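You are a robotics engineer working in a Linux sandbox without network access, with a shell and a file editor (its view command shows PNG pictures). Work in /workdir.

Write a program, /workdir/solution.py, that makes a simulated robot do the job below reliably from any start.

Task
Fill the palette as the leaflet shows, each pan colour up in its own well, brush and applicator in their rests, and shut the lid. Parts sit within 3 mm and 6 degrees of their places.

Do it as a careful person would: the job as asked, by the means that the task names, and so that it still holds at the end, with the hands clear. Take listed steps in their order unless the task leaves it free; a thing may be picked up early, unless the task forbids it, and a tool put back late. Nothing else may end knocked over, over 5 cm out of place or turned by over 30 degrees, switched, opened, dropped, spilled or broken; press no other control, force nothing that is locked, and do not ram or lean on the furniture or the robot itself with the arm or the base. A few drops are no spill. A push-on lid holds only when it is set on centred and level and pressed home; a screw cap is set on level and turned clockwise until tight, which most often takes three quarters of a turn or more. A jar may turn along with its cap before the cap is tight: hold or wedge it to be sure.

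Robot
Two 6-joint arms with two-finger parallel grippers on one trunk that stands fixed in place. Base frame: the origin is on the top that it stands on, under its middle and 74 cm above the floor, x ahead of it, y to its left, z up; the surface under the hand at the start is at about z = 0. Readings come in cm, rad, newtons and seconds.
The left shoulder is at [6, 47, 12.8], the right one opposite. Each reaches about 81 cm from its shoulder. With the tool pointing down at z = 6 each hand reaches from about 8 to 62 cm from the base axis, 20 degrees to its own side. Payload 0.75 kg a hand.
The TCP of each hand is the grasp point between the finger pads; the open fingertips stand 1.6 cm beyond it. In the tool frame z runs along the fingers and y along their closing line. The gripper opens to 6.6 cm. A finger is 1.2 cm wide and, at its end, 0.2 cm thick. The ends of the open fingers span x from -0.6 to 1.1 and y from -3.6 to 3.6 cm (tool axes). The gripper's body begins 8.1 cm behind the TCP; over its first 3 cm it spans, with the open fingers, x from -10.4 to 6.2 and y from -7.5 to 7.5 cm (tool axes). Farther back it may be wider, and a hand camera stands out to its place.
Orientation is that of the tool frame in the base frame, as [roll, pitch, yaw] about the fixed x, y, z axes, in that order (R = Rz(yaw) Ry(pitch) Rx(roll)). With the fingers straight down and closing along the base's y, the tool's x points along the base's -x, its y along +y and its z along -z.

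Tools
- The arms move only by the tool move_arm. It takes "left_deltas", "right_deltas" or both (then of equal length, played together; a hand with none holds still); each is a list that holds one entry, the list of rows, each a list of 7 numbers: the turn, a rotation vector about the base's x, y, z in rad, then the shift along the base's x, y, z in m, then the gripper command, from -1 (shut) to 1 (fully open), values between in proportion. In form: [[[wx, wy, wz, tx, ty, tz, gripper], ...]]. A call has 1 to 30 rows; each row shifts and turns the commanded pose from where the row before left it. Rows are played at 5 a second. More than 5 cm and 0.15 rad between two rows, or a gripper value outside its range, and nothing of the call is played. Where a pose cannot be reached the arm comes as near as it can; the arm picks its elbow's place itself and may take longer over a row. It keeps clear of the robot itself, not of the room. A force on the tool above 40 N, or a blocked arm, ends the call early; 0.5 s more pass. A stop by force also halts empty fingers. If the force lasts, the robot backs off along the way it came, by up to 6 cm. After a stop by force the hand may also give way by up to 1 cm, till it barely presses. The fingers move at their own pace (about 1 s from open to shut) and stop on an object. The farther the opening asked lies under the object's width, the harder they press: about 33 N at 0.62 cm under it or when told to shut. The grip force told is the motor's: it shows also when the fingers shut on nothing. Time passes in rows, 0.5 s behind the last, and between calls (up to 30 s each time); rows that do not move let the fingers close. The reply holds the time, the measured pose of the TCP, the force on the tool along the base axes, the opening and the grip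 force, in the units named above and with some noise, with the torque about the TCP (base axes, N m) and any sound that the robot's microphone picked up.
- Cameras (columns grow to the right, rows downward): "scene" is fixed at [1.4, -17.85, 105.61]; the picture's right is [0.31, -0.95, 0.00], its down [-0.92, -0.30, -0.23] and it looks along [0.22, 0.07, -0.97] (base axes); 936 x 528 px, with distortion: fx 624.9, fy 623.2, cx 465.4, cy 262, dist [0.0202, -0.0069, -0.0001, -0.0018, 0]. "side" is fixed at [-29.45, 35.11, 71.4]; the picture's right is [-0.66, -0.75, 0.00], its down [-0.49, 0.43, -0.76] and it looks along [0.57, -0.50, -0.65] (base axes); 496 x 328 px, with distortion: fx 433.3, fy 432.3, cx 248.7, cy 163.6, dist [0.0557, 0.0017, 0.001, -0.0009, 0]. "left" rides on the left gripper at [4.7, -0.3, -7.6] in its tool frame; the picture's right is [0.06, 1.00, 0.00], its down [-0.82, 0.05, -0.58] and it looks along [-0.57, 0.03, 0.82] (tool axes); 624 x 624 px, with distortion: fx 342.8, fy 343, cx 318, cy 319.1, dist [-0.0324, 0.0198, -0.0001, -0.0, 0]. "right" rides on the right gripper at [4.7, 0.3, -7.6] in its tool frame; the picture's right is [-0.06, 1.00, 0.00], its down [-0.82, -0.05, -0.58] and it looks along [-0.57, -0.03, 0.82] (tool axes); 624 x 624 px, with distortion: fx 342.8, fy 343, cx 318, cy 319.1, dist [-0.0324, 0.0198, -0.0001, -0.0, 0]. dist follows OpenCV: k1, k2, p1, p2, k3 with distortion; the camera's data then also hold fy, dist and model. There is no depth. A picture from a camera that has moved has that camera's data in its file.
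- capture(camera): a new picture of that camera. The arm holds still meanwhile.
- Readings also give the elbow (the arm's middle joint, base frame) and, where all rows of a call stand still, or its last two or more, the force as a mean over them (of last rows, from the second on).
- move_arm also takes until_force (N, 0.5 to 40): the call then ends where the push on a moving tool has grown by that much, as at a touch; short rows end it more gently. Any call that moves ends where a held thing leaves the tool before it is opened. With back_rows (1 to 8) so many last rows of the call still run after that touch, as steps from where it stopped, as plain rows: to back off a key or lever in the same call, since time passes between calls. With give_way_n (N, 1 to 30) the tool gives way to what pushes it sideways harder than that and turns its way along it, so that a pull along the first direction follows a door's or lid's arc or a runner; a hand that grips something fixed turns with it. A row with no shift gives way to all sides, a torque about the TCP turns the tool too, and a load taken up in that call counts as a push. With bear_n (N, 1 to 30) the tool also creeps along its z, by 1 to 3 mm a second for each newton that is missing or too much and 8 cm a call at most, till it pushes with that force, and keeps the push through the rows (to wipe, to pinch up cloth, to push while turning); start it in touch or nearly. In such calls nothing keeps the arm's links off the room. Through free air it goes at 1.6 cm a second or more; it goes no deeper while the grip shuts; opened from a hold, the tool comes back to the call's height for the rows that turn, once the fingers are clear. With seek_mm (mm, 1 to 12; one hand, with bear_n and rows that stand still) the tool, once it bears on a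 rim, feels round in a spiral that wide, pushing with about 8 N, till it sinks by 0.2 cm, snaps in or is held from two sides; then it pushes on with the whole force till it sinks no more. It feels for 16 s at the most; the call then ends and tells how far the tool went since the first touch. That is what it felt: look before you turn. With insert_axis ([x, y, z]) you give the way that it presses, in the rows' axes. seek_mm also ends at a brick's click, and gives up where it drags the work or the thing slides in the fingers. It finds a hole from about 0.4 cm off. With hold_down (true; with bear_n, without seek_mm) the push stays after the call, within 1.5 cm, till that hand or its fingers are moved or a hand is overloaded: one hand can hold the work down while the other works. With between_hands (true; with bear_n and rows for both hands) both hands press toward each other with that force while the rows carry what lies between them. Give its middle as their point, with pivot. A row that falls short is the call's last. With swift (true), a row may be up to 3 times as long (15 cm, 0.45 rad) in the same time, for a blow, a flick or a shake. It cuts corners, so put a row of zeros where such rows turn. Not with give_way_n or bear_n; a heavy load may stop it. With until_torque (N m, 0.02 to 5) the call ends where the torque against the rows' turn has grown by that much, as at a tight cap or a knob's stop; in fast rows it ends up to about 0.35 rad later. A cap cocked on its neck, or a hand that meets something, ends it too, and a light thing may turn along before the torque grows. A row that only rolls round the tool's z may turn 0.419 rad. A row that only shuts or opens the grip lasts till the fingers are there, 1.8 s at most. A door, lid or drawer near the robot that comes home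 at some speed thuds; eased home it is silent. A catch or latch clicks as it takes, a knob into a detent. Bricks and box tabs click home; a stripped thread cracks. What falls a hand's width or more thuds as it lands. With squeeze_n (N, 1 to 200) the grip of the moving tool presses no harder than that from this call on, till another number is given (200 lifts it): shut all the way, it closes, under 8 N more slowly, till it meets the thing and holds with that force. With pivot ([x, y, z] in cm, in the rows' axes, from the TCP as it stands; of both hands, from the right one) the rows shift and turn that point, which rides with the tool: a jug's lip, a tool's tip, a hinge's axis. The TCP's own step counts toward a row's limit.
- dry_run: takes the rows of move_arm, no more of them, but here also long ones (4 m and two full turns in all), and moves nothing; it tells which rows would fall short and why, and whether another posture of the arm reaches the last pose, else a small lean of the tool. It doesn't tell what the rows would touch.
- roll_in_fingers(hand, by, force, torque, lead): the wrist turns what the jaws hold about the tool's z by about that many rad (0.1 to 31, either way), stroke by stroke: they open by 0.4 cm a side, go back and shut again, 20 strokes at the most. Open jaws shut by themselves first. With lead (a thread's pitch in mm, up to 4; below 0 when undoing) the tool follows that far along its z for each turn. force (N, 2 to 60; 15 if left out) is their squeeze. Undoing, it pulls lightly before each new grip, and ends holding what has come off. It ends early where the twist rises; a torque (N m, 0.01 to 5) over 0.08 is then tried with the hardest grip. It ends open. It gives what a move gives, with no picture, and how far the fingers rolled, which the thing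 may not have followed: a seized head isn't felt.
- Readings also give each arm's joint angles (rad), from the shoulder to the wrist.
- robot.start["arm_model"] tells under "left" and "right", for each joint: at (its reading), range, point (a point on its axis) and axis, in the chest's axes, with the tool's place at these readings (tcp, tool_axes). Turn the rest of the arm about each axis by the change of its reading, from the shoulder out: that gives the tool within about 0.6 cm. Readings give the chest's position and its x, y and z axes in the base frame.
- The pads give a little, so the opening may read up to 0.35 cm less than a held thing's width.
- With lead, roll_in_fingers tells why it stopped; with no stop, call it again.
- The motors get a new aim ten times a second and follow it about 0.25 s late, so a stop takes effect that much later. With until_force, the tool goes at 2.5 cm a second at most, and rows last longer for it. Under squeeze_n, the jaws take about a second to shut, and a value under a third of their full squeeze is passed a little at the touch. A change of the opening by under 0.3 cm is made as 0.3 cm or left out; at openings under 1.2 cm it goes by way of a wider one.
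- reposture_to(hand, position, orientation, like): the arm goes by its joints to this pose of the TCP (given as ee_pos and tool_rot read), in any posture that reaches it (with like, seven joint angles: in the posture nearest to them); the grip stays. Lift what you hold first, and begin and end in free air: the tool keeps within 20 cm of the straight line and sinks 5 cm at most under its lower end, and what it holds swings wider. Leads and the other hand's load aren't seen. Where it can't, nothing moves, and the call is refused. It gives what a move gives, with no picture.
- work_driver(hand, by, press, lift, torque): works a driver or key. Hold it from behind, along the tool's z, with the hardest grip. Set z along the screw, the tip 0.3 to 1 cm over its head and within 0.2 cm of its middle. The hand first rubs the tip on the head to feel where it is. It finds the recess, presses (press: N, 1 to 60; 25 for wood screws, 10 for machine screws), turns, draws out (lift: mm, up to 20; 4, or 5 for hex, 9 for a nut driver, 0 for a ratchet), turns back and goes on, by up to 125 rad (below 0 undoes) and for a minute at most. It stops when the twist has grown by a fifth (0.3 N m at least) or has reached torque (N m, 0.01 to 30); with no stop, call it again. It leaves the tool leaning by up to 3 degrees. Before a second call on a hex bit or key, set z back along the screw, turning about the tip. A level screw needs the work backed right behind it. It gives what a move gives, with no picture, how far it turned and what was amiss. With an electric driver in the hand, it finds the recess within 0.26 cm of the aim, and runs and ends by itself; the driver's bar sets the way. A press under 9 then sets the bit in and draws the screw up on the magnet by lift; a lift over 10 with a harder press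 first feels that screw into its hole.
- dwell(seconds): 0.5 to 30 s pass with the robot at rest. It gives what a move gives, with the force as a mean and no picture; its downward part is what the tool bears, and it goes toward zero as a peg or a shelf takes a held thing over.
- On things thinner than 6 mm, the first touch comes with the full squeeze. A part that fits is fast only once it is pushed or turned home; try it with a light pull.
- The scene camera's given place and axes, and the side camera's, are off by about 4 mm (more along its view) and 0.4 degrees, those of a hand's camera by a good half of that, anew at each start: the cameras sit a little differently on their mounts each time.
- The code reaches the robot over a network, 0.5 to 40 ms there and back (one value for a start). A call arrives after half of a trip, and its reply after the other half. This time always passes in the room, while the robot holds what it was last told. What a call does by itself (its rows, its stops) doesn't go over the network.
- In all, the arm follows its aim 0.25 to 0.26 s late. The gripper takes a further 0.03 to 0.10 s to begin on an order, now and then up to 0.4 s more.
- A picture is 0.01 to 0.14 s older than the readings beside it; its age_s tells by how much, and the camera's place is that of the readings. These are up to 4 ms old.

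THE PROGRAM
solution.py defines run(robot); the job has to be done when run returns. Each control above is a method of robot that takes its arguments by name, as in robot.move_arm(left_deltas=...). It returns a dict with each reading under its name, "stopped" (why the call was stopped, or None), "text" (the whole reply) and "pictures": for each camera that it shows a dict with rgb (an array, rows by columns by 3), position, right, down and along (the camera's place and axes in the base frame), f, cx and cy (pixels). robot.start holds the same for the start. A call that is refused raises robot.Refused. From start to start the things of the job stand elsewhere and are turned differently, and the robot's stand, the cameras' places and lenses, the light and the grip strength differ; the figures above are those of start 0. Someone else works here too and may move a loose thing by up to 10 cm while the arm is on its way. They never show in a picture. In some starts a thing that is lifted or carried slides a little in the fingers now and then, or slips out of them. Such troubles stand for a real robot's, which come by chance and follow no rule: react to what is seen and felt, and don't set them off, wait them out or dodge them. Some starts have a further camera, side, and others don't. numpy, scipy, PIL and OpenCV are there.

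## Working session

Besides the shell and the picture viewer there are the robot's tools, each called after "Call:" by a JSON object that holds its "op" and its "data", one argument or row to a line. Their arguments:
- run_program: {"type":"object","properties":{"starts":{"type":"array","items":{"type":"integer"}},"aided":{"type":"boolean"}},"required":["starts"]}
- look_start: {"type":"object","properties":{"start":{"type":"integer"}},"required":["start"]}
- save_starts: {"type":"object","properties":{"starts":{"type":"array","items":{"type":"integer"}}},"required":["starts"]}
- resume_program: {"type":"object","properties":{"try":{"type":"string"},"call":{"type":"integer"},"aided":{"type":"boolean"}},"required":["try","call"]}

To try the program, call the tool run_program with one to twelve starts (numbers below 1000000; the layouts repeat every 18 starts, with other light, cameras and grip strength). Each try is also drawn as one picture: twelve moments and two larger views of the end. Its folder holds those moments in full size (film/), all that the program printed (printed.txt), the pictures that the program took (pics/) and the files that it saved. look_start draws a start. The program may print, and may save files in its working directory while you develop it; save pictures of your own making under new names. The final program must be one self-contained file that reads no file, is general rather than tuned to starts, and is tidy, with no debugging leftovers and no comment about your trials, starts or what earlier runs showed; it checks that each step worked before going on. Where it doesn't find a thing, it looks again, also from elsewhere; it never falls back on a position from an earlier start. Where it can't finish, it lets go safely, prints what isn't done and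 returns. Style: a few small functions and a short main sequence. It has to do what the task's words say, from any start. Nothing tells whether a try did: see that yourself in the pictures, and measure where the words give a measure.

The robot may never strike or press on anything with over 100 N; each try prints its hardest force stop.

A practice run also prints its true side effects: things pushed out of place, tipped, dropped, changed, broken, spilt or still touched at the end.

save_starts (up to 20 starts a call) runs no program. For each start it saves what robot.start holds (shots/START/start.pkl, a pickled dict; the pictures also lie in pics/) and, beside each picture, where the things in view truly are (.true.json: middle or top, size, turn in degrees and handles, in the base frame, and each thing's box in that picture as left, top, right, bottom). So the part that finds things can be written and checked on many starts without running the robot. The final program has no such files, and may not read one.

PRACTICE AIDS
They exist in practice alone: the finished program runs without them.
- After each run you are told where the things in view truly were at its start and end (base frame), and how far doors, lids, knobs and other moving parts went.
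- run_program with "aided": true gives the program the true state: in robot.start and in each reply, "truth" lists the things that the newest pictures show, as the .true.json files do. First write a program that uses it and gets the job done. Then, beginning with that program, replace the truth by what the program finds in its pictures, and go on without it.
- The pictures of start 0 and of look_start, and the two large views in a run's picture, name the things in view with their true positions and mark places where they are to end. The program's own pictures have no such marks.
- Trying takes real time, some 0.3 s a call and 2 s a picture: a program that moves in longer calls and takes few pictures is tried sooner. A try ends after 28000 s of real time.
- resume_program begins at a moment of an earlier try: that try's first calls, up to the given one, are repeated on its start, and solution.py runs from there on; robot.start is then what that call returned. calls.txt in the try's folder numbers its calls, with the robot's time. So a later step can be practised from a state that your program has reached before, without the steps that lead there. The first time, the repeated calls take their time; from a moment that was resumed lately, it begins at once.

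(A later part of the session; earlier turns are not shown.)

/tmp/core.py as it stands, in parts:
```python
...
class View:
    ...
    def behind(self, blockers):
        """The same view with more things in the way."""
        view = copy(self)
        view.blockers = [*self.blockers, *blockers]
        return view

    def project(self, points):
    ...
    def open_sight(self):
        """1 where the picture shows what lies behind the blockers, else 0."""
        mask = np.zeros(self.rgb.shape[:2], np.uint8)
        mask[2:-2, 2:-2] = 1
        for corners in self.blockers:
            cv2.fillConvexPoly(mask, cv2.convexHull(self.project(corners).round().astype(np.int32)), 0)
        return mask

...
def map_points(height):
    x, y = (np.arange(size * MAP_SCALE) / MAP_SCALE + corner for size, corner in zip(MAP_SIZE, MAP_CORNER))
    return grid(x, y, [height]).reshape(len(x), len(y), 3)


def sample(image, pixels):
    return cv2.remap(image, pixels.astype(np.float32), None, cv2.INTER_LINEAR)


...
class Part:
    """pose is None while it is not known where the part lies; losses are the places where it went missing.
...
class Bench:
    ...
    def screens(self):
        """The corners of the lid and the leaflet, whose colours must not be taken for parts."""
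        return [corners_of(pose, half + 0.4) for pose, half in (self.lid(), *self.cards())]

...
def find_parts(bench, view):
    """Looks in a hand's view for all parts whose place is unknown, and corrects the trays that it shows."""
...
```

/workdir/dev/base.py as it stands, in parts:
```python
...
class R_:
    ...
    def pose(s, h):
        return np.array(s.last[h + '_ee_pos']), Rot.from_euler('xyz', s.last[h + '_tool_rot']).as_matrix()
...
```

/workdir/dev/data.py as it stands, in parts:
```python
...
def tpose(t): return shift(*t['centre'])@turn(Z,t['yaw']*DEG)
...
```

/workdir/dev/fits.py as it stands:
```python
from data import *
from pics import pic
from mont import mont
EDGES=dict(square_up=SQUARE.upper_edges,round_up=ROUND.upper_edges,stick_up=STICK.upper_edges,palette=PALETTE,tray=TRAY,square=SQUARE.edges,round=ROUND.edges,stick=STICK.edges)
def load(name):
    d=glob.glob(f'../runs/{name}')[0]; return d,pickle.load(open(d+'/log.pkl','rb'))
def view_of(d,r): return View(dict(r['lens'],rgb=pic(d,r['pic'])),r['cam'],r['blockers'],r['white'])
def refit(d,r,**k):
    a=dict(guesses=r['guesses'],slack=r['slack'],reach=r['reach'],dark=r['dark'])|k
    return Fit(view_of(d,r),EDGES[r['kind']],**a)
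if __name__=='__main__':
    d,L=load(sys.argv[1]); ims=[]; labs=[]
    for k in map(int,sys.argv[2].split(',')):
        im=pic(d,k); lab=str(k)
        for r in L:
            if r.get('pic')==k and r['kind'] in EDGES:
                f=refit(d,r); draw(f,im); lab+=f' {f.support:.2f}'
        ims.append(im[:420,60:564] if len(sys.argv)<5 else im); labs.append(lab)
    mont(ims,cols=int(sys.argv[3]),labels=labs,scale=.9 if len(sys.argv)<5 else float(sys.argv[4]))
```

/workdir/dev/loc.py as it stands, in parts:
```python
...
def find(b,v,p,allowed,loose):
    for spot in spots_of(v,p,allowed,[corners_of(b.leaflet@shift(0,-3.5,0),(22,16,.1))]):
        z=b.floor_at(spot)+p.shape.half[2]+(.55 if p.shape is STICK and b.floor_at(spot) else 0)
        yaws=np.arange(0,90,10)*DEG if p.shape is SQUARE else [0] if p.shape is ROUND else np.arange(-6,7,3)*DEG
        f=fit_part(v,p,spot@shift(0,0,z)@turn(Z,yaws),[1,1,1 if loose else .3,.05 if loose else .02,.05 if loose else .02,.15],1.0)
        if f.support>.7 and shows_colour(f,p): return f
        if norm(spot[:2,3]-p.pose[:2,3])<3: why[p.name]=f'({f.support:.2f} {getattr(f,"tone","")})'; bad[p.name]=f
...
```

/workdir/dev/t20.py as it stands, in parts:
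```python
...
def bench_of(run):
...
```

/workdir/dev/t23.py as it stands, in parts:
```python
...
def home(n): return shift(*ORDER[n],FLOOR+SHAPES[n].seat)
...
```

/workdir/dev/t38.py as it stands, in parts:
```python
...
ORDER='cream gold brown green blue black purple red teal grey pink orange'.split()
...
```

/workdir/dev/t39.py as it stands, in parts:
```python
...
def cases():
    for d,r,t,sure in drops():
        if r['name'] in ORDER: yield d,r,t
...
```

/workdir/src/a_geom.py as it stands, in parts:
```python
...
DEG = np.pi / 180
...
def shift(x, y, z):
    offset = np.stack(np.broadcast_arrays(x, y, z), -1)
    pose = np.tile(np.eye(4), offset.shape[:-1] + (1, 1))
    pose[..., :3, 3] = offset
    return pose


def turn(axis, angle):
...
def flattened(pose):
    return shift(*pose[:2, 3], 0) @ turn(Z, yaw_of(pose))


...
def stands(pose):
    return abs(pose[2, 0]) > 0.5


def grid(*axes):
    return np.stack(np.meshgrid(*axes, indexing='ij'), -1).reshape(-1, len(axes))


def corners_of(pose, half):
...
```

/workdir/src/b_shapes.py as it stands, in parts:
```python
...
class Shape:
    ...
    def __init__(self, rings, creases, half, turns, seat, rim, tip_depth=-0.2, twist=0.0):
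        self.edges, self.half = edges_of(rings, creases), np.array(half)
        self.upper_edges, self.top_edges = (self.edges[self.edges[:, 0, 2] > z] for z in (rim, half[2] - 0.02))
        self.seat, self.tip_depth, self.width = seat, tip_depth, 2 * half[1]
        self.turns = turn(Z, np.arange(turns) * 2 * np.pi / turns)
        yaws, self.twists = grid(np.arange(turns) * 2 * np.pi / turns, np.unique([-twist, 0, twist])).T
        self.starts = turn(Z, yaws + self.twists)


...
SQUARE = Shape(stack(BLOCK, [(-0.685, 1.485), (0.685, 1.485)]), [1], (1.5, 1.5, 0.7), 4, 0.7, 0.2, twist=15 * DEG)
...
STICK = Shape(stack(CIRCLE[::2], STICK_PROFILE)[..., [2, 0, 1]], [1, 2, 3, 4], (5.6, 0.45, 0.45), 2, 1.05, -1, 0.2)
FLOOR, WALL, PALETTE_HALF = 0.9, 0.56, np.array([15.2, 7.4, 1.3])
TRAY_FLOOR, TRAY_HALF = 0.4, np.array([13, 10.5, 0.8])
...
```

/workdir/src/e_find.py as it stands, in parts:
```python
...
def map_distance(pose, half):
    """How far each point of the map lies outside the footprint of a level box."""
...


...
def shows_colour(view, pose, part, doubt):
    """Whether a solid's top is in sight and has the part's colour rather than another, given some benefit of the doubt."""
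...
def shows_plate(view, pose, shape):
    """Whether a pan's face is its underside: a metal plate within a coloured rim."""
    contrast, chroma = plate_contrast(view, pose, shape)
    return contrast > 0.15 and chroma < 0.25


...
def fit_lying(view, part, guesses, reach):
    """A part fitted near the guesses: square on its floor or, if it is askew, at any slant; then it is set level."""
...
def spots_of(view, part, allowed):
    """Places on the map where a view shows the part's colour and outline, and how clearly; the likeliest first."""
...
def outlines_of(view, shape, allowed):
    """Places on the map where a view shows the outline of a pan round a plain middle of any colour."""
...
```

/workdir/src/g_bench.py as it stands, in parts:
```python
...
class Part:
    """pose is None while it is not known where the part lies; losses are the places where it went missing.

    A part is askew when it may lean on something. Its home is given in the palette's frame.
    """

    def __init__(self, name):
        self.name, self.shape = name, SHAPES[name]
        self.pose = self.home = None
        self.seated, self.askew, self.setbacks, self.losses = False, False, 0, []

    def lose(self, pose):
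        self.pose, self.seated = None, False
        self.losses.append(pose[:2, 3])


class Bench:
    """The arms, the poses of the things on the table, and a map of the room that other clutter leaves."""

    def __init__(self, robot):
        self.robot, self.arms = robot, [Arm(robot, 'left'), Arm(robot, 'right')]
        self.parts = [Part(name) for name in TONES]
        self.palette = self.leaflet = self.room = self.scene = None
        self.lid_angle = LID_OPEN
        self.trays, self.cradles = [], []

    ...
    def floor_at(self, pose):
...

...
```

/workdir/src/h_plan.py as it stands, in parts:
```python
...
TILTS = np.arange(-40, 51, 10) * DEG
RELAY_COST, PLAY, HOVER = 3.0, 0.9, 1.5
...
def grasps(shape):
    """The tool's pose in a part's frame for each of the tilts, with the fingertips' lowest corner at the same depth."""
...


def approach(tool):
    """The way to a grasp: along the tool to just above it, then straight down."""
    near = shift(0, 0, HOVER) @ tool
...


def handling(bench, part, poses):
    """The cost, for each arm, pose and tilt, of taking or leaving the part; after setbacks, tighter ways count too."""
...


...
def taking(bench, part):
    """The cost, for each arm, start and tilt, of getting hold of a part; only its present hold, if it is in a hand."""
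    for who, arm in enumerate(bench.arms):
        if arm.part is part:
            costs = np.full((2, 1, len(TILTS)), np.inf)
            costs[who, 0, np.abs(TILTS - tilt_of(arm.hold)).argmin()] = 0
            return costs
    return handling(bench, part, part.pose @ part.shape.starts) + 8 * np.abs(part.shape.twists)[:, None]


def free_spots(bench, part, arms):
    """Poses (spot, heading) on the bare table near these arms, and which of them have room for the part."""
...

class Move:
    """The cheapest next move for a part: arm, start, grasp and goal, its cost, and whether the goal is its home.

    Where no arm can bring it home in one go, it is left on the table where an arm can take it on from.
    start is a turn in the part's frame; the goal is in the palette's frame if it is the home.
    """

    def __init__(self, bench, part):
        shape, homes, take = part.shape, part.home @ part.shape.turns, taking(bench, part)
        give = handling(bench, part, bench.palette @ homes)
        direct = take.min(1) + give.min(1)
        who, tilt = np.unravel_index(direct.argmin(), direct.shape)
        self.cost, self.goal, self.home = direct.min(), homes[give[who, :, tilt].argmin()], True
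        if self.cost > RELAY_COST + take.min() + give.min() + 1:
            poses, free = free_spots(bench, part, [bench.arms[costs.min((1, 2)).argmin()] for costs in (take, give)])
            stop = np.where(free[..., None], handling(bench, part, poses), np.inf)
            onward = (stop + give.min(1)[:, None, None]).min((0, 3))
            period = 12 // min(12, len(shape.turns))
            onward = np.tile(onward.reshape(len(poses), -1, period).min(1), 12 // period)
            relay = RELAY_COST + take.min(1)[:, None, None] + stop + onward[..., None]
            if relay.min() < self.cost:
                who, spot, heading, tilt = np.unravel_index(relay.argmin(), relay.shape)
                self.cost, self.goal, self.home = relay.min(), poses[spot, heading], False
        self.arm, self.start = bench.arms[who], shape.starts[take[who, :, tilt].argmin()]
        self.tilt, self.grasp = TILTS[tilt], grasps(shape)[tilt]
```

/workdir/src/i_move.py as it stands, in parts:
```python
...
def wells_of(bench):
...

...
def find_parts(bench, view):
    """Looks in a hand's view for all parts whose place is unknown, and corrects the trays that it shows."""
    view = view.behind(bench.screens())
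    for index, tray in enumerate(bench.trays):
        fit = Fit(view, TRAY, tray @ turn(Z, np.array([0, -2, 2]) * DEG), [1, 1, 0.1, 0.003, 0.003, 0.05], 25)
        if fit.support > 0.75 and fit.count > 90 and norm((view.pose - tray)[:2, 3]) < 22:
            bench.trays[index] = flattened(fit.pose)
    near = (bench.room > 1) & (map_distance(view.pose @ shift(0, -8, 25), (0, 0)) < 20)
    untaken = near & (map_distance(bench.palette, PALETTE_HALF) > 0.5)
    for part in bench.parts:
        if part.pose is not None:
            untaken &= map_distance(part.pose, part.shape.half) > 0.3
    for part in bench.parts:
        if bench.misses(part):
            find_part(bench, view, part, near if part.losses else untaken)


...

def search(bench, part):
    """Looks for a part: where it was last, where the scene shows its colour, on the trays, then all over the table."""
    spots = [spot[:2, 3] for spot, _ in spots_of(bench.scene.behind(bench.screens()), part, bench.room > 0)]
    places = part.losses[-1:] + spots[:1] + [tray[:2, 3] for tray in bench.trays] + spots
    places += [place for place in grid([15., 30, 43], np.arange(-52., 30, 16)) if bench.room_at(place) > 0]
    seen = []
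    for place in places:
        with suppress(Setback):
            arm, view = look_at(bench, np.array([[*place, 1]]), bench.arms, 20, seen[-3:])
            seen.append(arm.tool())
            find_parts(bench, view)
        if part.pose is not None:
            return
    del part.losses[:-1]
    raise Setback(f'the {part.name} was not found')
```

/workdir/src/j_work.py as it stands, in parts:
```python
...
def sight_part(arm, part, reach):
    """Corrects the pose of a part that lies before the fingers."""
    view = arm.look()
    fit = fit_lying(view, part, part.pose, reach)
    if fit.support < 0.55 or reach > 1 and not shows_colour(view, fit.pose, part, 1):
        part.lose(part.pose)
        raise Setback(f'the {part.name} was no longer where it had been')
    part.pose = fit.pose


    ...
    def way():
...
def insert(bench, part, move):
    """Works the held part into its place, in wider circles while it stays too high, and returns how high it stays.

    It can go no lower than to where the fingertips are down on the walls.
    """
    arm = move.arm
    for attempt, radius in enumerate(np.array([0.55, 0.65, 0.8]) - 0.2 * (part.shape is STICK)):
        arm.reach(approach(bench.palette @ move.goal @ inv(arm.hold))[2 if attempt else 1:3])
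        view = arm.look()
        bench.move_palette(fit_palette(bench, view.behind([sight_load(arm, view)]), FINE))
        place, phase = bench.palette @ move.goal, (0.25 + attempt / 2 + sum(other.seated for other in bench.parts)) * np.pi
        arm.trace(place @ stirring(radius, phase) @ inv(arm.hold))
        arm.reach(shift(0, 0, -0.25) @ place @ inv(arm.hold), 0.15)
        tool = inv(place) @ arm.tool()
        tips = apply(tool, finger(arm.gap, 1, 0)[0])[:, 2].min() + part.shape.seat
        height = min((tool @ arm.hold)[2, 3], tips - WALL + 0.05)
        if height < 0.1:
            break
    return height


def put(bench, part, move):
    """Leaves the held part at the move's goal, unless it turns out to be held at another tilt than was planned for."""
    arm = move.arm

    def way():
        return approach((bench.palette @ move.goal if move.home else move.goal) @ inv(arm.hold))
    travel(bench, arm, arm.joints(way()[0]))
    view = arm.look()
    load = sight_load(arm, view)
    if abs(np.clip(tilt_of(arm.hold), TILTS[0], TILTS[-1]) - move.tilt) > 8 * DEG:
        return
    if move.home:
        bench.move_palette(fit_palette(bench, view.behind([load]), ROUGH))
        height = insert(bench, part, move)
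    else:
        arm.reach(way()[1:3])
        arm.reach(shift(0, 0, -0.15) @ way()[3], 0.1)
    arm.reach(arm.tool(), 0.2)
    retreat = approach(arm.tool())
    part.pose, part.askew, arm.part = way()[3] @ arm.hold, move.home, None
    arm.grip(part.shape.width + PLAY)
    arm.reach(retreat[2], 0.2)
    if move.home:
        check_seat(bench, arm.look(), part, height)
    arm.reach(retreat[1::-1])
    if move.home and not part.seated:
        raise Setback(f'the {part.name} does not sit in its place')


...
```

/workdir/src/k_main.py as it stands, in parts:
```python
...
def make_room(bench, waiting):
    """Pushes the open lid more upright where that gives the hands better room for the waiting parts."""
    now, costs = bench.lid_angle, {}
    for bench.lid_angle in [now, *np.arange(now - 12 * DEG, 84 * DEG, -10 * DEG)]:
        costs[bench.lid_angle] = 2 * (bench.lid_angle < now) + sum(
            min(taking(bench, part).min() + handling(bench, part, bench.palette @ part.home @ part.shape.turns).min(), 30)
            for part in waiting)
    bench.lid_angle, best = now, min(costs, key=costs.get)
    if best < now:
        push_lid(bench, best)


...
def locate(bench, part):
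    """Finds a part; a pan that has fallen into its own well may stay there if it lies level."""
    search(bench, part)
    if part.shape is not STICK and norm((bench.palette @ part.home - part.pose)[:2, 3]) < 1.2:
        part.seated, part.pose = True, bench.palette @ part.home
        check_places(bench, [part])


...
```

```bash
cd /workdir; cat dev/t39.py dev/t40.py dev/t38.py; cat dev/pd; cat dev/base.py | head -60; ls runs | tail -30
```

```text
from t38 import *
from t20 import Bn
def cases():
    for d,r,t,sure in drops():
        if r['name'] in ORDER: yield d,r,t
if __name__=='__main__':
  for d,r,t in cases():
    if t['tilt']<25: continue
    v=view_of(d,r); b=Bn(); b.palette=r['palette']; b.lid_angle=r['lid']; v=v.behind(b.screens()); p=Part(r['name'])
    near=map_distance(v.pose @ shift(0, -8, 25), (0, 0)) < 20
    print(d[8:],r['name'],t['tilt'],[(round(float(norm(s[:2,3]-t['centre'][:2])),1),round(c,2)) for s,c in spots_of(v,p,near)])
from t39 import *
for d,r,t in cases():
    if t['tilt']<140: continue
    v=view_of(d,r); b=Bn(); b.palette=r['palette']; b.lid_angle=r['lid']; v=v.behind(b.screens()); p=Part(r['name'])
    near=map_distance(v.pose @ shift(0, -8, 25), (0, 0)) < 20
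    for o in r['scene']:
        if 'pan' in o['name'] and 'tray' not in o['name'] and o is not t: near&=map_distance(shift(*o['centre']),(0,0))>1.5
    for w in wells_of(b)[:12]: near&=map_distance(shift(*w),(0,0))>0.9
    S=list(outlines_of(v,p.shape,near))
    f=fit_lying(v,p,shift(*t['centre'])@turn(Z,np.arange(0,90,10)*DEG),1.3)
    print(d[8:],r['name'],t['tilt'],[(round(float(norm(s[:2,3]-t['centre'][:2])),1),round(c,2)) for s,c in S], f.count and (round(f.support,2),np.array(plate_contrast(v,f.pose,p.shape))))
from fits import *
ORDER='cream gold brown green blue black purple red teal grey pink orange'.split()
def drops(pat='028_*'):
    for d in sorted(glob.glob('../runs/'+pat)):
        L=pickle.load(open(d+'/log.pkl','rb'))
        for r in L:
            if r['kind']!='drop': continue
            kind={SQUARE:'square',ROUND:'round'}.get(SHAPES[r['name']],r['name'])
            c=[t for t in r['scene'] if kind in t['name']]
            pans=[t for t in r['scene'] if 'pan' in t['name'] and 'tray' not in t['name']]
            if len(pans)==12 and r['name'] in ORDER: t=pans[ORDER.index(r['name'])]
            elif c: t=min(c,key=lambda t:norm(np.array(t['centre'][:2])-r['at'][:2,3]))
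            else: continue
            yield d,r,t,len(pans)==12
if __name__=='__main__':
    rows=[];ims=[];labs=[]
    for d,r,t,sure in drops():
        rows.append((r['at'][2,3],np.degrees(np.arccos(r['at'][2,2])),t['tilt'],d[8:],r['name'],t['centre'],norm(np.array(t['centre'][:2])-r['at'][:2,3]),sure))
        if t['tilt']>25 and r['name'] in ORDER:
            v=view_of(d,r); u,w=v.project(np.array([t['centre']]))[0].astype(int)
            im=np.pad(v.picture['rgb'],((70,70),(70,70),(0,0)))[max(w,0):w+140,max(u,0):u+140]
            if im.shape[:2]==(140,140): ims.append(cv2.resize(im,None,fx=2,fy=2,interpolation=cv2.INTER_CUBIC)); labs.append(f"{d[17:]} {r['name']} {t['tilt']}")
    rows.sort()
    pans=[x for x in rows if x[4] in ORDER]
    for lo,hi in ((0,10),(10,13),(13,17),(17,40)):
        print(lo,hi,[f"{x[2]}{'r' if x[4] in ('pink','orange') else ''}{'' if x[7] else '?'}({x[1]:.0f})" for x in pans if lo<=x[0]<hi])
    print('dist',np.percentile([x[6] for x in rows],[50,75,90,100]))
    mont(ims,cols=6,labels=labs,scale=1)
#!/bin/bash
cd /workdir/dev; OMP_NUM_THREADS=1 OPENBLAS_NUM_THREADS=1 PYTHONPATH=/workdir/dev:$PYTHONPATH python "$@"
import time, pickle
import numpy as np, cv2
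from scipy.spatial.transform import Rotation as Rot
np.set_printoptions(precision=2, suppress=True, linewidth=200)
DOWN = np.diag([-1., 1., -1.])
def rz(a): return Rot.from_euler('z', a, degrees=True).as_matrix()
def ry(a): return Rot.from_euler('y', a, degrees=True).as_matrix()
def rx(a): return Rot.from_euler('x', a, degrees=True).as_matrix()
class R_:
    def __init__(s, robot):
        s.robot = robot; s.moves = []; s.last = robot.start; s.log = []
        s.cmd = {h: s.pose(h) for h in ('left', 'right')}
        s.grip = {'left': 1., 'right': 1.}
    def pose(s, h):
        return np.array(s.last[h + '_ee_pos']), Rot.from_euler('xyz', s.last[h + '_tool_rot']).as_matrix()
    def go(s, h, p, R, g=None, step=3., hold=0, **kw):
        p0, R0 = s.cmd[h]; p = np.array(p, float)
        if g is not None: s.grip[h] = g
        w = Rot.from_matrix(R @ R0.T).as_rotvec(); d = p - p0
        n = int(max(1, np.ceil(np.linalg.norm(d) / step), np.ceil(np.linalg.norm(w) / .13)))
        rows = [list(w / n) + list(d / n / 100) + [s.grip[h]]] * n + [[0.] * 6 + [s.grip[h]]] * hold
        t = time.time()
        for i in range(0, len(rows), 30):
            s.last = s.robot.move_arm(**{h + '_deltas': [rows[i:i + 30]]}, **kw)
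        s.cmd[h] = (p, R)
        pm, Rm = s.pose(h)
        s.moves.append((h, p, R, s.grip[h], hold, {k: v for k, v in s.last.items() if k not in ('pictures','truth')}))
        print(h, 'cmd', p, 'err', pm - p, 'rot', np.degrees(Rot.from_matrix(Rm @ R.T).as_rotvec()), 'F', s.last[h + '_wrist_force'], 'gap', s.last[h+'_finger_gap'], s.last['stopped'], 't', s.last['time_s'], 'real %.1f' % (time.time() - t), list(s.last.get('pictures', {})))
    def snap(s, cam, tag=''):
        t = time.time()
        r = s.robot.capture(camera=cam)
        rec = {k: v for k, v in r.items() if k != 'pictures'}
        rec['pic'] = dict(r['pictures'][cam]); rec['cam'] = cam; rec['tag'] = tag
        rec['last'] = {k: v for k, v in s.last.items() if k != 'pictures'}
        s.log.append(rec)
        print('snap', len(s.log) - 1, cam, tag, 'real %.1f' % (time.time() - t))
        return r
    def save(s, name='log.pkl'):
        pickle.dump(s.log, open(name, 'wb')); pickle.dump(s.moves, open('moves.pkl', 'wb'))
025_start37
025_start38
025_start39
025_start40
025_start41
025_start42
025_start43
025_start45
025_start46
025_start47
025_start51
026_start36
026_start38
026_start45
026_start46
026_start47
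027_start38
027_start43
027_start52
027_start53
027_start54
027_start55
027_start56
027_start57
028_start13
028_start16
028_start2
028_start3
028_start7
028_start8
```

```bash
cd /workdir; cat dev/fits.py; sed -n 1,40p dev/t20.py; cat dev/mont.py; dev/pd t38.py; dev/pd t39.py; dev/pd t40.py
```

```text
from data import *
from pics import pic
from mont import mont
EDGES=dict(square_up=SQUARE.upper_edges,round_up=ROUND.upper_edges,stick_up=STICK.upper_edges,palette=PALETTE,tray=TRAY,square=SQUARE.edges,round=ROUND.edges,stick=STICK.edges)
def load(name):
    d=glob.glob(f'../runs/{name}')[0]; return d,pickle.load(open(d+'/log.pkl','rb'))
def view_of(d,r): return View(dict(r['lens'],rgb=pic(d,r['pic'])),r['cam'],r['blockers'],r['white'])
def refit(d,r,**k):
    a=dict(guesses=r['guesses'],slack=r['slack'],reach=r['reach'],dark=r['dark'])|k
    return Fit(view_of(d,r),EDGES[r['kind']],**a)
if __name__=='__main__':
    d,L=load(sys.argv[1]); ims=[]; labs=[]
    for k in map(int,sys.argv[2].split(',')):
        im=pic(d,k); lab=str(k)
        for r in L:
            if r.get('pic')==k and r['kind'] in EDGES:
                f=refit(d,r); draw(f,im); lab+=f' {f.support:.2f}'
        ims.append(im[:420,60:564] if len(sys.argv)<5 else im); labs.append(lab)
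    mont(ims,cols=int(sys.argv[3]),labels=labs,scale=.9 if len(sys.argv)<5 else float(sys.argv[4]))
from fits import *
import json,core,time
class Bn(Bench):
    def __init__(s): s.arms=[]; s.parts=[Part(n) for n in TONES]; s.lid_angle=LID_OPEN; s.trays=[]; s.cradles=[]; s.leaflet=None
WH={}
def rewhite(d,L,old):
    if d not in WH:
        WH[d]=[]
        for ks in ((1,2,3),(4,5,6)):
            rs=[max([r for r in L if r.get('pic')==k and r['kind']=='palette'],key=lambda r:r['support']) for k in ks]
            W=[]
            for r in rs:
                picture,valid=view_of(d,r).from_above(1); px=picture[valid]; lo,hi=np.percentile(px.min(1),[90,97]); W.append(px[(px.min(1)>=lo)&(px.min(1)<=hi)].mean(0))
            WH[d].append((np.median(W,0),np.median([white_of(view_of(d,r),r['pose']) for r in rs],0)))
    return min(WH[d],key=lambda w:min(norm(w[0]-old),norm(w[1]-old)))[1]
def bench_of(run):
    d,L=load(run); J=[g for g in sorted(glob.glob(d+'/pics/*.json')) if '/000_' not in g and 'true' not in g]
    notes=open(d+'/note.txt').read().split('\n'); first=int([l for l in notes if 'MOVE' in l][0].split()[0][1:])
    lf=[l for l in notes if 'leaflet (' in l][0]; k=int(lf.split()[0][1:]); p=[float(x) for x in lf.split('[')[1].split(']')[0].split(',')]
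    rs=[r for r in L if r['kind']=='tray' and r['pic']<=first]; rs=list({r['pic']:r for r in rs}.values())
    b=Bn(); b.palette=rs[0]['palette']; lens=json.load(open(J[0])); b.scene=View(dict(lens,rgb=pic(d,0)),camera_pose(lens)); b.scene.white=white_of(b.scene,b.palette)
    lens=json.load(open(J[k])); b.leaflet=find_leaflet(View(dict(lens,rgb=pic(d,k)),camera_pose(lens))); b.leaflet[:3,3]=p
    chart(b); T=layout([r for r in L if r.get('truth') and r['pic']<=first][::-1])
    return d,L,b,rs,T
if __name__=='__main__':
  tot=np.zeros(3,int)
  for run in sys.argv[1:]:
    d,L,b,rs,T=bench_of(run); out=''
    if 'cream' not in T:
        import re
        T0=json.load(open(f"../shots/{int(run.split('start')[1])%18}/pics/000_scene.true.json")) if 0 else None; print(run,'no names'); continue
    for r in rs:
        v=view_of(d,r); v.white=rewhite(d,L,r['white'])
        for p in b.parts: p.pose=None
        b.cradles=[]; find_parts(b,v); mask=v.open_sight()
        for p in b.parts:
            if p.name not in T: continue
            c=np.array(T[p.name]['centre']); uv=v.project(corners_of(tpose(T[p.name]),p.shape.half))
            vis=sample(mask,uv[None]).all() and norm((v.pose@shift(0,-8,25))[:2,3]-c[:2])<18
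            if p.pose is None:
import sys,pickle,numpy as np,cv2
def mont(ims,cols=3,out='/tmp/m0.png',scale=1.0,labels=None):
    h=max(i.shape[0] for i in ims); w=max(i.shape[1] for i in ims)
    rows=(len(ims)+cols-1)//cols
    M=np.zeros((rows*h,cols*w,3),np.uint8)
    for k,i in enumerate(ims):
        i=np.ascontiguousarray(i)
        if labels: cv2.putText(i,str(labels[k]),(5,20),0,0.6,(255,0,0),2)
        M[k//cols*h:k//cols*h+i.shape[0],k%cols*w:k%cols*w+i.shape[1]]=i
    if scale!=1: M=cv2.resize(M,None,fx=scale,fy=scale,interpolation=cv2.INTER_AREA if scale<1 else cv2.INTER_CUBIC)
    cv2.imwrite(out,M[:,:,::-1])
if __name__=='__main__':
    L=pickle.load(open(sys.argv[1],'rb'))
    idx=[int(a) for a in sys.argv[2].split(',')]
    mont([L[i]['pic']['rgb'].copy() for i in idx],cols=int(sys.argv[3]) if len(sys.argv)>3 else 3,labels=idx,scale=float(sys.argv[4]) if len(sys.argv)>4 else 1)
0 10 ['0(6)', '0(3)', '90(0)', '0(0)', '180(0)', '0(0)', '152(0)', '0(17)', '90(14)', '0(9)', '13(1)', '92r(0)', '90(9)', '0(6)', '0(0)', '0(17)', '0(0)', '0r(0)', '180(0)', '0(0)', '0(0)', '24r(12)', '0(5)', '0(6)', '13(9)', '0(4)', '0(0)', '12(5)', '0r(0)', '12(1)', '0(0)', '180(0)', '0(0)', '28(0)', '0r(13)', '0(4)', '0(0)', '0(0)', '0r(7)', '180r(4)', '0(12)', '0(19)', '180(0)', '0r(8)']
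10 13 ['77(0)', '0(18)', '0(0)', '90(2)', '180(11)', '180(12)']
13 17 ['0r(0)', '165(0)']
17 40 ['148r(0)', '0(1)', '90(0)', '0(0)', '12(21)', '0(2)', '0(0)', '0r(0)', '0(6)', '0(0)', '0(1)', '180(0)', '0(0)', '20(4)', '92r(25)', '0(1)', '11(1)', '0(10)', '180(11)', '90(0)']
dist [ 4.78  8.47 13.77 24.22]
028_start13 brown 180 []
028_start13 blue 90 [(0.7, 0.38)]
028_start13 black 90 [(1.0, 0.64)]
028_start13 grey 180 [(0.7, 0.34), (26.9, 0.21), (32.1, 0.16)]
028_start13 pink 148 [(0.4, 0.44), (12.3, 0.17), (21.7, 0.15)]
028_start13 cream 180 [(0.6, 0.92), (15.1, 0.28), (14.4, 0.21), (20.5, 0.18)]
028_start16 cream 165 [(19.2, 0.23), (13.5, 0.21), (12.1, 0.18), (16.6, 0.17)]
028_start16 red 180 []
028_start2 gold 180 []
028_start2 brown 90 [(0.7, 0.56)]
028_start2 blue 77 [(0.5, 0.73)]
028_start3 cream 90 [(0.7, 0.58), (4.7, 0.29), (25.0, 0.22), (22.5, 0.2)]
028_start3 black 28 [(0.6, 0.73), (16.6, 0.24), (13.8, 0.22), (18.3, 0.21)]
028_start3 orange 92 [(9.0, 0.37)]
028_start3 blue 90 [(0.3, 0.21)]
028_start7 black 180 [(11.5, 0.23), (1.6, 0.23)]
028_start7 red 152 []
028_start7 orange 92 [(0.1, 0.44)]
028_start8 gold 180 [(22.9, 0.32), (7.8, 0.26), (8.9, 0.23)]
028_start8 purple 180 [(10.5, 0.21), (2.0, 0.18)]
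028_start8 teal 90 [(0.5, 0.35)]
028_start8 pink 180 [(2.0, 0.24), (17.4, 0.2), (17.6, 0.17), (17.3, 0.17)]
028_start13 brown 180 [(0.8, 0.84), (12.0, 0.61), (9.7, 0.57), (11.6, 0.53)] (np.float64(0.73), array([0.15, 0.06], dtype=float32))
028_start13 grey 180 [(0.9, 0.7), (34.1, 0.58), (31.7, 0.56), (30.0, 0.55)] (np.float64(0.89), array([0.2 , 0.05], dtype=float32))
028_start13 pink 148 [(11.6, 0.6), (19.5, 0.48), (9.8, 0.48), (24.1, 0.43)] (np.float64(0.78), array([0.38, 0.02], dtype=float32))
028_start13 cream 180 [(0.6, 0.8), (19.4, 0.57), (23.8, 0.52), (30.0, 0.5)] (np.float64(1.0), array([0.2 , 0.06], dtype=float32))
028_start16 cream 165 [(12.5, 0.59), (6.8, 0.56), (1.0, 0.54), (16.0, 0.54)] (np.float64(0.84), array([0.35, 0.03], dtype=float32))
028_start16 red 180 [(0.9, 0.76), (4.2, 0.45), (17.6, 0.43), (12.9, 0.43)] (np.float64(1.0), array([0.87, 0.03], dtype=float32))
028_start2 gold 180 [(48.9, 0.61), (24.7, 0.55), (14.5, 0.54), (22.0, 0.54)] 0
028_start7 black 180 [(0.4, 0.82), (9.2, 0.56), (17.1, 0.51), (20.4, 0.47)] (np.float64(1.0), array([0.5 , 0.03], dtype=float32))
028_start7 red 152 [(16.5, 0.48), (5.4, 0.45), (14.6, 0.43), (15.1, 0.43)] (np.float64(0.7), array([0.45, 0.02], dtype=float32))
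028_start8 gold 180 [(1.4, 0.78), (14.8, 0.78), (17.2, 0.67), (5.2, 0.47)] (np.float64(0.64), array([0.61, 0.09], dtype=float32))
028_start8 purple 180 [(1.1, 0.76), (17.0, 0.68), (25.5, 0.53), (12.7, 0.53)] (np.float64(0.95), array([0.34, 0.04], dtype=float32))
028_start8 pink 180 [(1.3, 0.64), (5.8, 0.57), (24.8, 0.55), (21.3, 0.51)] (np.float64(0.91), array([0.35, 0.02], dtype=float32))
```

View /tmp/m0.png

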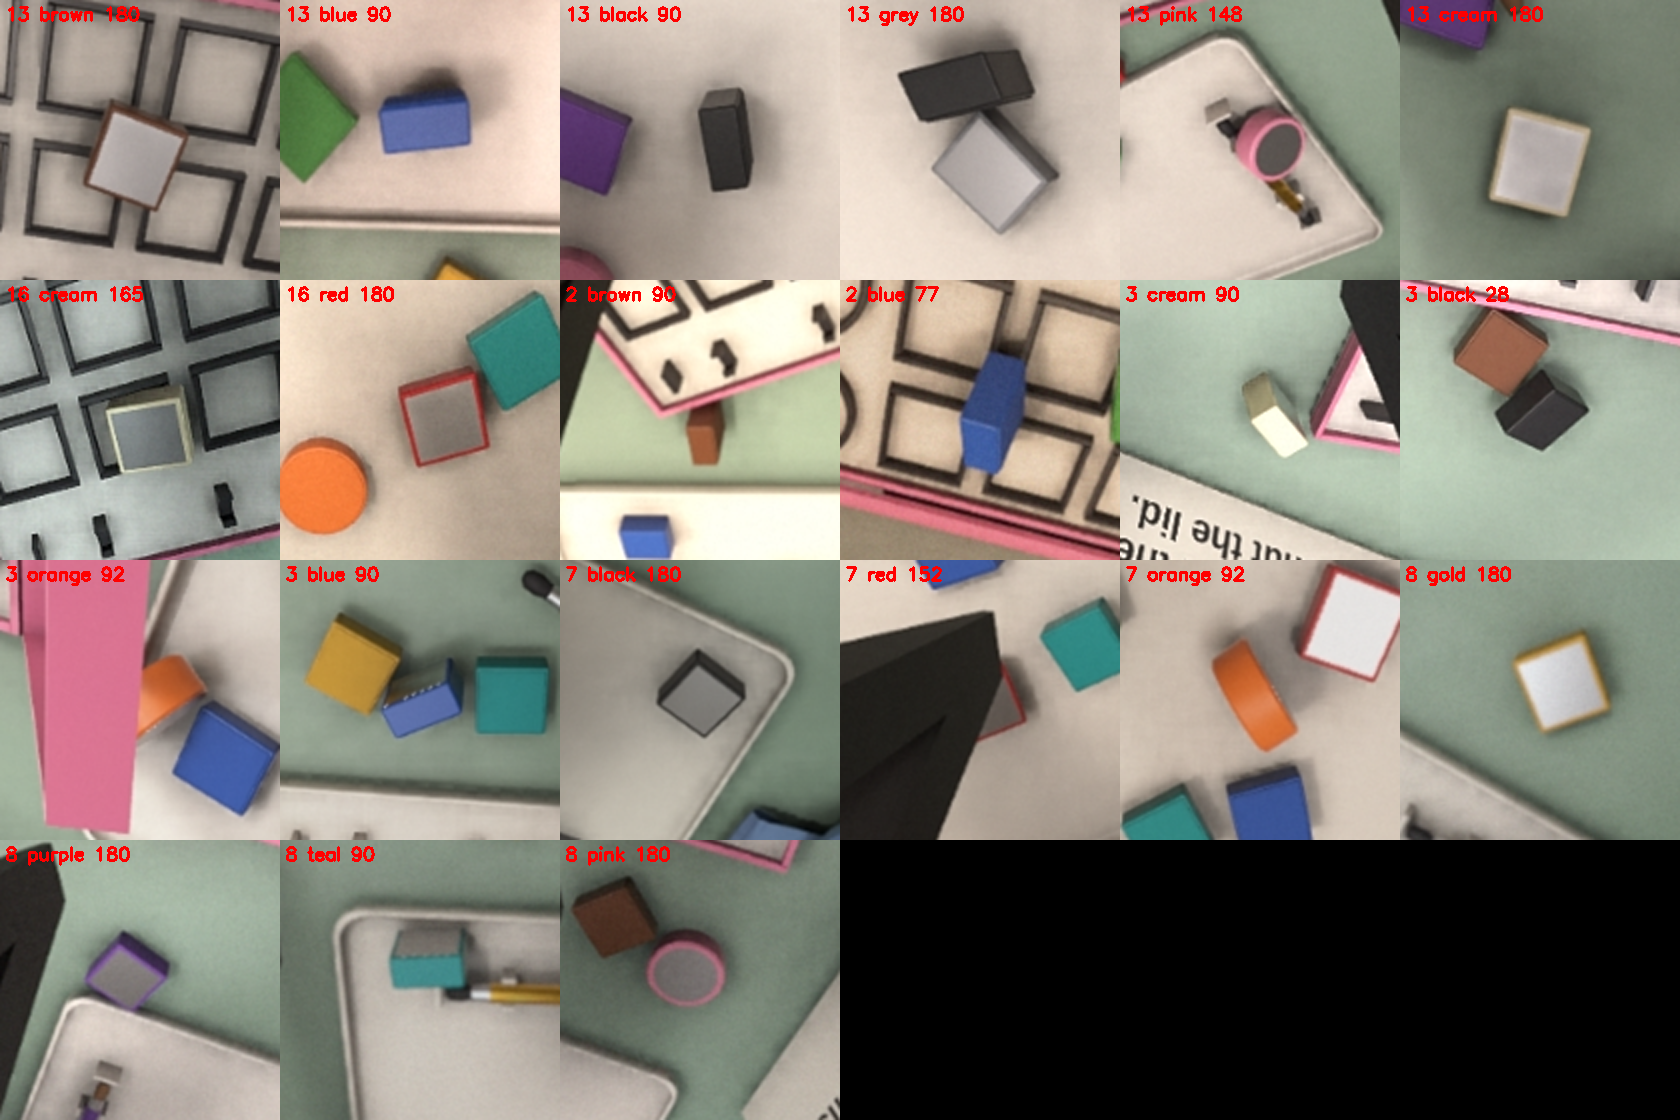

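```bash
cd /workdir; cp -r src /tmp/src_bak_ctx9a; python - <<'EOF'
import re
def sub(f,a,b,n=1):
    s=open('src/'+f).read(); assert s.count(a)==n,(f,a,s.count(a)); open('src/'+f,'w').write(s.replace(a,b))

# shapes: starts from either face
sub('b_shapes.py','''        yaws, self.twists = grid(np.arange(turns) * 2 * np.pi / turns, np.unique([-twist, 0, twist])).T
        self.starts = turn(Z, yaws + self.twists)
''','''        flips, yaws, twists = grid([0, np.pi], np.arange(turns) * 2 * np.pi / turns, np.unique([-twist, 0, twist])).T
        self.starts, self.start_costs = turn(X, flips) @ turn(Z, yaws + twists), 5 * flips + 8 * np.abs(twists)
''')
sub('g_bench.py','''    A part is askew when it may lean on something. Its home is given in the palette's frame.
''','''    A part is askew when it may lean on something; its colour faces up, down or sideways.
    Its home is given in the palette's frame.
''')
sub('g_bench.py','''        self.seated, self.askew, self.setbacks, self.losses = False, False, 0, []''','''        self.seated, self.askew, self.faces, self.setbacks, self.losses = False, False, 'up', 0, []''')
sub('h_plan.py','''    return handling(bench, part, part.pose @ part.shape.starts) + 8 * np.abs(part.shape.twists)[:, None]
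''','''    poses = part.pose @ part.shape.starts
    return handling(bench, part, poses) + (part.shape.start_costs + 40 * np.abs(poses[:, 2, 1]))[:, None]
''')
s=open('src/h_plan.py').read()
s=s[:s.index('class Move:')]+'''def giving(bench, part, arm):
    """The poses that a part is to be brought to, and the cost for each arm, pose and tilt of leaving it there.

    A pan on its side is laid on the table. One that is upside down is stood there, to be taken by its other face.
    """
    if part.faces == 'up':
        goals = bench.palette @ part.home @ part.shape.turns
        return goals, handling(bench, part, goals)
    poses, free = free_spots(bench, part, [arm])
    if part.faces == 'sideways':
        return poses[free], handling(bench, part, poses[free])
    goals = poses[free] @ shift(0, 0, np.ptp(part.shape.half)) @ turn(Y, [[np.pi / 2], [-np.pi / 2]])
    costs = handling(bench, part, goals)
    return goals.reshape(-1, 4, 4), (costs + costs.min((0, 3))[::-1, :, None]).reshape(2, -1, len(TILTS))


class Move:
    """The cheapest next move for a part: arm, start, grasp and goal, its cost, and whether the goal is its home.

    Where no arm can do the move in one go, the part is left on the table where an arm can take it on from.
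    start is a turn in the part's frame; the goal is in the palette's frame.
    """

    def __init__(self, bench, part):
        def best_arm(costs):
            return bench.arms[costs.min((1, 2)).argmin()]
        shape, take = part.shape, taking(bench, part)
        goals, give = giving(bench, part, best_arm(take))
        direct = take.min(1) + give.min(1)
        who, tilt = np.unravel_index(direct.argmin(), direct.shape)
        self.cost, goal, self.home = direct.min(), goals[give[who, :, tilt].argmin()], part.faces == 'up'
        if self.cost > RELAY_COST + take.min() + give.min() + 1:
            poses, free = free_spots(bench, part, [best_arm(take), best_arm(give)])
            stop = np.where(free[..., None], handling(bench, part, poses), np.inf)
            onward = (stop + give.min(1)[:, None, None]).min((0, 3))
            period = 12 // min(12, len(shape.turns))
            onward = np.tile(onward.reshape(len(poses), -1, period).min(1), 12 // period)
            relay = RELAY_COST + take.min(1)[:, None, None] + stop + onward[..., None]
            if relay.min() < self.cost:
                who, spot, heading, tilt = np.unravel_index(relay.argmin(), relay.shape)
                self.cost, goal, self.home = relay.min(), poses[spot, heading], False
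        self.arm, self.start = bench.arms[who], shape.starts[take[who, :, tilt].argmin()]
        self.tilt, self.grasp, self.goal = TILTS[tilt], grasps(shape)[tilt], inv(bench.palette) @ goal


'''
open('src/h_plan.py','w').write(s)
sub('j_work.py','''approach((bench.palette @ move.goal if move.home else move.goal) @ inv(arm.hold))''','''approach(bench.palette @ move.goal @ inv(arm.hold))''')
sub('j_work.py','''    part.pose, part.askew, arm.part = way()[3] @ arm.hold, move.home, None
''','''    part.leave(bench.palette @ move.goal)
    part.askew, arm.part = move.home, None
''')
sub('g_bench.py','''        self.losses.append(pose[:2, 3])
''','''        self.losses.append(pose[:2, 3])

    def leave(self, pose):
        """Notes where it was put. A pan that has been laid down from its side must be looked at anew."""
        if stands(pose):
            self.pose, self.faces = pose @ turn(X, np.pi), 'sideways'
        elif self.faces == 'sideways':
            self.losses.clear()
            self.lose(pose)
        else:
            self.pose = pose
''')
sub('j_work.py','''    if fit.support < 0.55 or reach > 1 and not shows_colour(view, fit.pose, part, 1):''','''    if fit.support < 0.55 or reach > 1 and part.faces != 'down' and not shows_colour(view, fit.pose, part, 1):''')
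sub('k_main.py','''    if part.shape is not STICK and norm((bench.palette @ part.home - part.pose)[:2, 3]) < 1.2:''','''    if part.shape is not STICK and part.faces == 'up' and norm((bench.palette @ part.home - part.pose)[:2, 3]) < 1.2:''')
sub('k_main.py','''            min(taking(bench, part).min() + handling(bench, part, bench.palette @ part.home @ part.shape.turns).min(), 30)''','''            min(taking(bench, part).min() + handling(bench, part, bench.palette @ part.home @ part.shape.turns).min(), 30)''')

s=open('src/i_move.py').read()
a=s.index("    near = (bench.room > 1)"); b=s.index("def search(")
s=s[:a]+'''    untaken = near = (bench.room > 1) & (map_distance(view.pose @ shift(0, -8, 25), (0, 0)) < 20)
    for part in bench.parts:
        if part.pose is not None:
            untaken = untaken & (map_distance(flattened(part.pose), part.shape.half) > 0.3)
    for part in filter(bench.misses, bench.parts):
        spots = [*spots_of(view, part, near if part.losses else untaken & (map_distance(bench.palette, PALETTE_HALF) > 0.5))]
        if part.losses and part.shape is not STICK:
            beside_wells = norm(map_points(0)[..., None, :2] - wells_of(bench)[:, :2], axis=-1).min(-1) > 0.9
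            spots += outlines_of(view, part.shape, untaken & beside_wells)
        finds = [find for spot in spots for find in finds_at(bench, view, part, *spot)]
        _, part.pose, part.askew, part.faces = max(finds, key=lambda find: find[0], default=(0, None, False, 'up'))
        if finds and part.shape is STICK and not part.losses and bench.floor_at(part.pose) == TRAY_FLOOR:
            bench.cradles.append(part.pose)


def guesses_at(bench, part, spot):
    """Sets of poses that a part may have at a spot: a stick may be in a tray's cradle, a missing pan on its side."""
    floor, half = bench.floor_at(spot), part.shape.half
    if part.shape is STICK:
        cradled = floor == TRAY_FLOOR and (not part.losses or any(norm((spot - old)[:2, 3]) < 1.2 for old in bench.cradles))
        return [spot @ shift(0, 0, floor + (STICK.seat if cradled else half[2])) @ turn(Z, np.arange(-6, 7, 3) * DEG)]
    yaws = turn(Z, np.arange(0, 180, 10) * DEG)
    lying = spot @ shift(0, 0, floor + half[2]) @ yaws[:9 if part.shape is SQUARE else 1]
    return [lying, spot @ shift(0, 0, floor + half[0]) @ yaws @ turn(Y, np.pi / 2)] if part.losses else [lying]


def finds_at(bench, view, part, spot, clearness):
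    """The fits of a part at a spot that pass: merit, pose, whether it is askew, and which way it faces.

    A spot where it has gone missing twice does not count.
    """
    if sum(norm(spot[:2, 3] - place) < 1.5 for place in part.losses) > 1:
        return
    for guesses in guesses_at(bench, part, spot):
        for part.askew in [True] if bench.floor_at(spot) > FLOOR else [False, True] if part.losses else [False]:
            fit = fit_lying(view, part, guesses, 1.0)
            if fit.support > max(min(1.25 - clearness, 0.8) - 0.03 * part.setbacks, 0.58):
                faces = 'sideways' if stands(fit.pose) else 'down' if part.losses and shows_plate(view, fit.pose, part.shape) else 'up'
                if faces == 'down' or shows_colour(view, fit.pose, part, 0.2 * min(part.setbacks, 5)):
                    yield fit.support + clearness / 2, fit.pose, part.askew, faces
                    break


'''+s[b:]
s=s.replace("places = part.losses[-1:] + spots[:1]","places = part.losses[:-4:-1] + spots[:1]")
open('src/i_move.py','w').write(s)
sub('e_find.py','''    return contrast > 0.15 and chroma < 0.25''','''    return shape is not STICK and contrast > 0.15 and chroma < 0.25''')
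EOF
cat dev/data.py | head -30; dev/build; python dev/names.py
```

```text
import pickle, glob, sys, os, subprocess
import numpy as np
np.set_printoptions(precision=2, suppress=True, linewidth=220)
SQ='cream gold brown green blue black purple red teal grey'.split()
def build():
    src=''.join(open(f).read() for f in sorted(glob.glob('/workdir/src/[a-y]_*.py')))
    open(f'/tmp/core{os.getpid()}','w').write(src); os.replace(f'/tmp/core{os.getpid()}','/tmp/core.py'); sys.path.insert(0,'/tmp')
build()
from core import *
_F=Fit.__init__
def _f(self,view,*a,**k): _F(self,view,*a,**k); self.view=view; self.mask=view.open_sight()
Fit.__init__=_f
def surveys():
    return {int(f.split('start')[1].split('/')[0]):f for f in sorted(glob.glob('/workdir/runs/00[6-9]_start*/log.pkl'))}
def layout(log):
    "named truth from any capture that lists all ten squares"
    out={}
    for r in log:
        tr=r['truth']; sq=[t for t in tr if t['name']=='square colour pan']; rd=[t for t in tr if t['name']=='round blusher pan']
        if len(sq)==10: out.update(zip(SQ,sq))
        if len(rd)==2: out.update(zip(('pink','orange'),rd))
        for t in tr:
            k={'lip brush':'brush','sponge applicator':'applicator','cream colour palette':'palette'}.get(t['name'],t['name'] if 'colour pan' not in t['name'] and 'blusher' not in t['name'] else None)
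            if k: out[k]=t
    return out
def tpose(t): return shift(*t['centre'])@turn(Z,t['yaw']*DEG)
def hand_view(pic,gap,mount=None):
    cam=camera_pose(pic); tool=cam@inv(mount)
    return View(pic,cam,[apply(tool,finger(gap,s,8.3,.13).reshape(-1,3)) for s in (-1,1)])
def draw(f,im=None,col=(0,255,0),k=1):
1708 solution.py
undefined [] unused []
```

```bash
cd /workdir; cat > dev/t41.py <<'EOF'
from t39 import *
import multiprocessing as mp
from t20 import bench_of
B={}
def bench(d):
    if d not in B: B[d]=bench_of(d[8:])[2]
    return B[d]
def one(c):
    d,r,t=c
    b=bench(d); v=view_of(d,r); b.lid_angle=r['lid']; b.palette=r['palette']; b.cradles=[]
    pans=[o for o in r['scene'] if 'pan' in o['name'] and 'tray' not in o['name']]
    def setup(name,skip):
        b.parts=[Part(name)]; b.parts[0].losses=[np.array([99.,99])]
        for o in pans:
            if o is not skip:
                p=Part('pink' if 'round' in o['name'] else 'red'); p.pose=tpose(o); b.parts.append(p)
        find_parts(b,v); return b.parts[0]
    p=setup(r['name'],t)
    vis=sample(v.behind(b.screens()).open_sight(),v.project(corners_of(tpose(t),p.shape.half))[None]).mean()
    out=f"{d[17:]} {r['name']} tilt {t['tilt']} vis {vis:.1f}: "
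    want='up' if t['tilt']<45 else 'sideways' if t['tilt']<135 else 'down'
    if p.pose is None: out+='NONE'; ok=0
    else:
        e=p.pose[:3,3]-t['centre']; ok=int(norm(e[:2])<1.2 and p.faces==want)
        out+=f"{p.faces} askew {p.askew} err {e} {'' if ok else 'WRONG'}"
    false=[]
    if len(pans)==12:
        far=[n for n,o in zip(ORDER,pans) if norm(np.array(o['centre'][:2])-(v.pose@shift(0,-8,25))[:2,3])>24]
        for n in [n for n in far if n in ('cream','grey','black','pink')]+far[:1]:
            p=setup(n,None)
            if p.pose is not None: false.append((n,p.faces,p.askew,p.pose[:3,3].round(1).tolist(),round(min(norm(p.pose[:2,3]-o['centre'][:2]) for o in pans),1)))
    return ok,want,out,false,r['pic']
if __name__=='__main__':
    C=list(cases())
    for d in {c[0] for c in C}: bench(d)
    R=mp.Pool(os.cpu_count()).map(one,C,1)
    for ok,want,out,false,k in R:
        if not ok or want!='up' or false: print(k,out,*(['FALSE',false] if false else []))
    for w in ('up','sideways','down'): print(w,sum(x[0] for x in R if x[1]==w),sum(x[1]==w for x in R))
EOF
nproc; time dev/pd t41.py 2>&1 | sed 's/np.float64//g'
```

```text
2
Still running in the background as job /tmp/bash_jobs.1000/ff1d33b34739 (pid 8893).
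```

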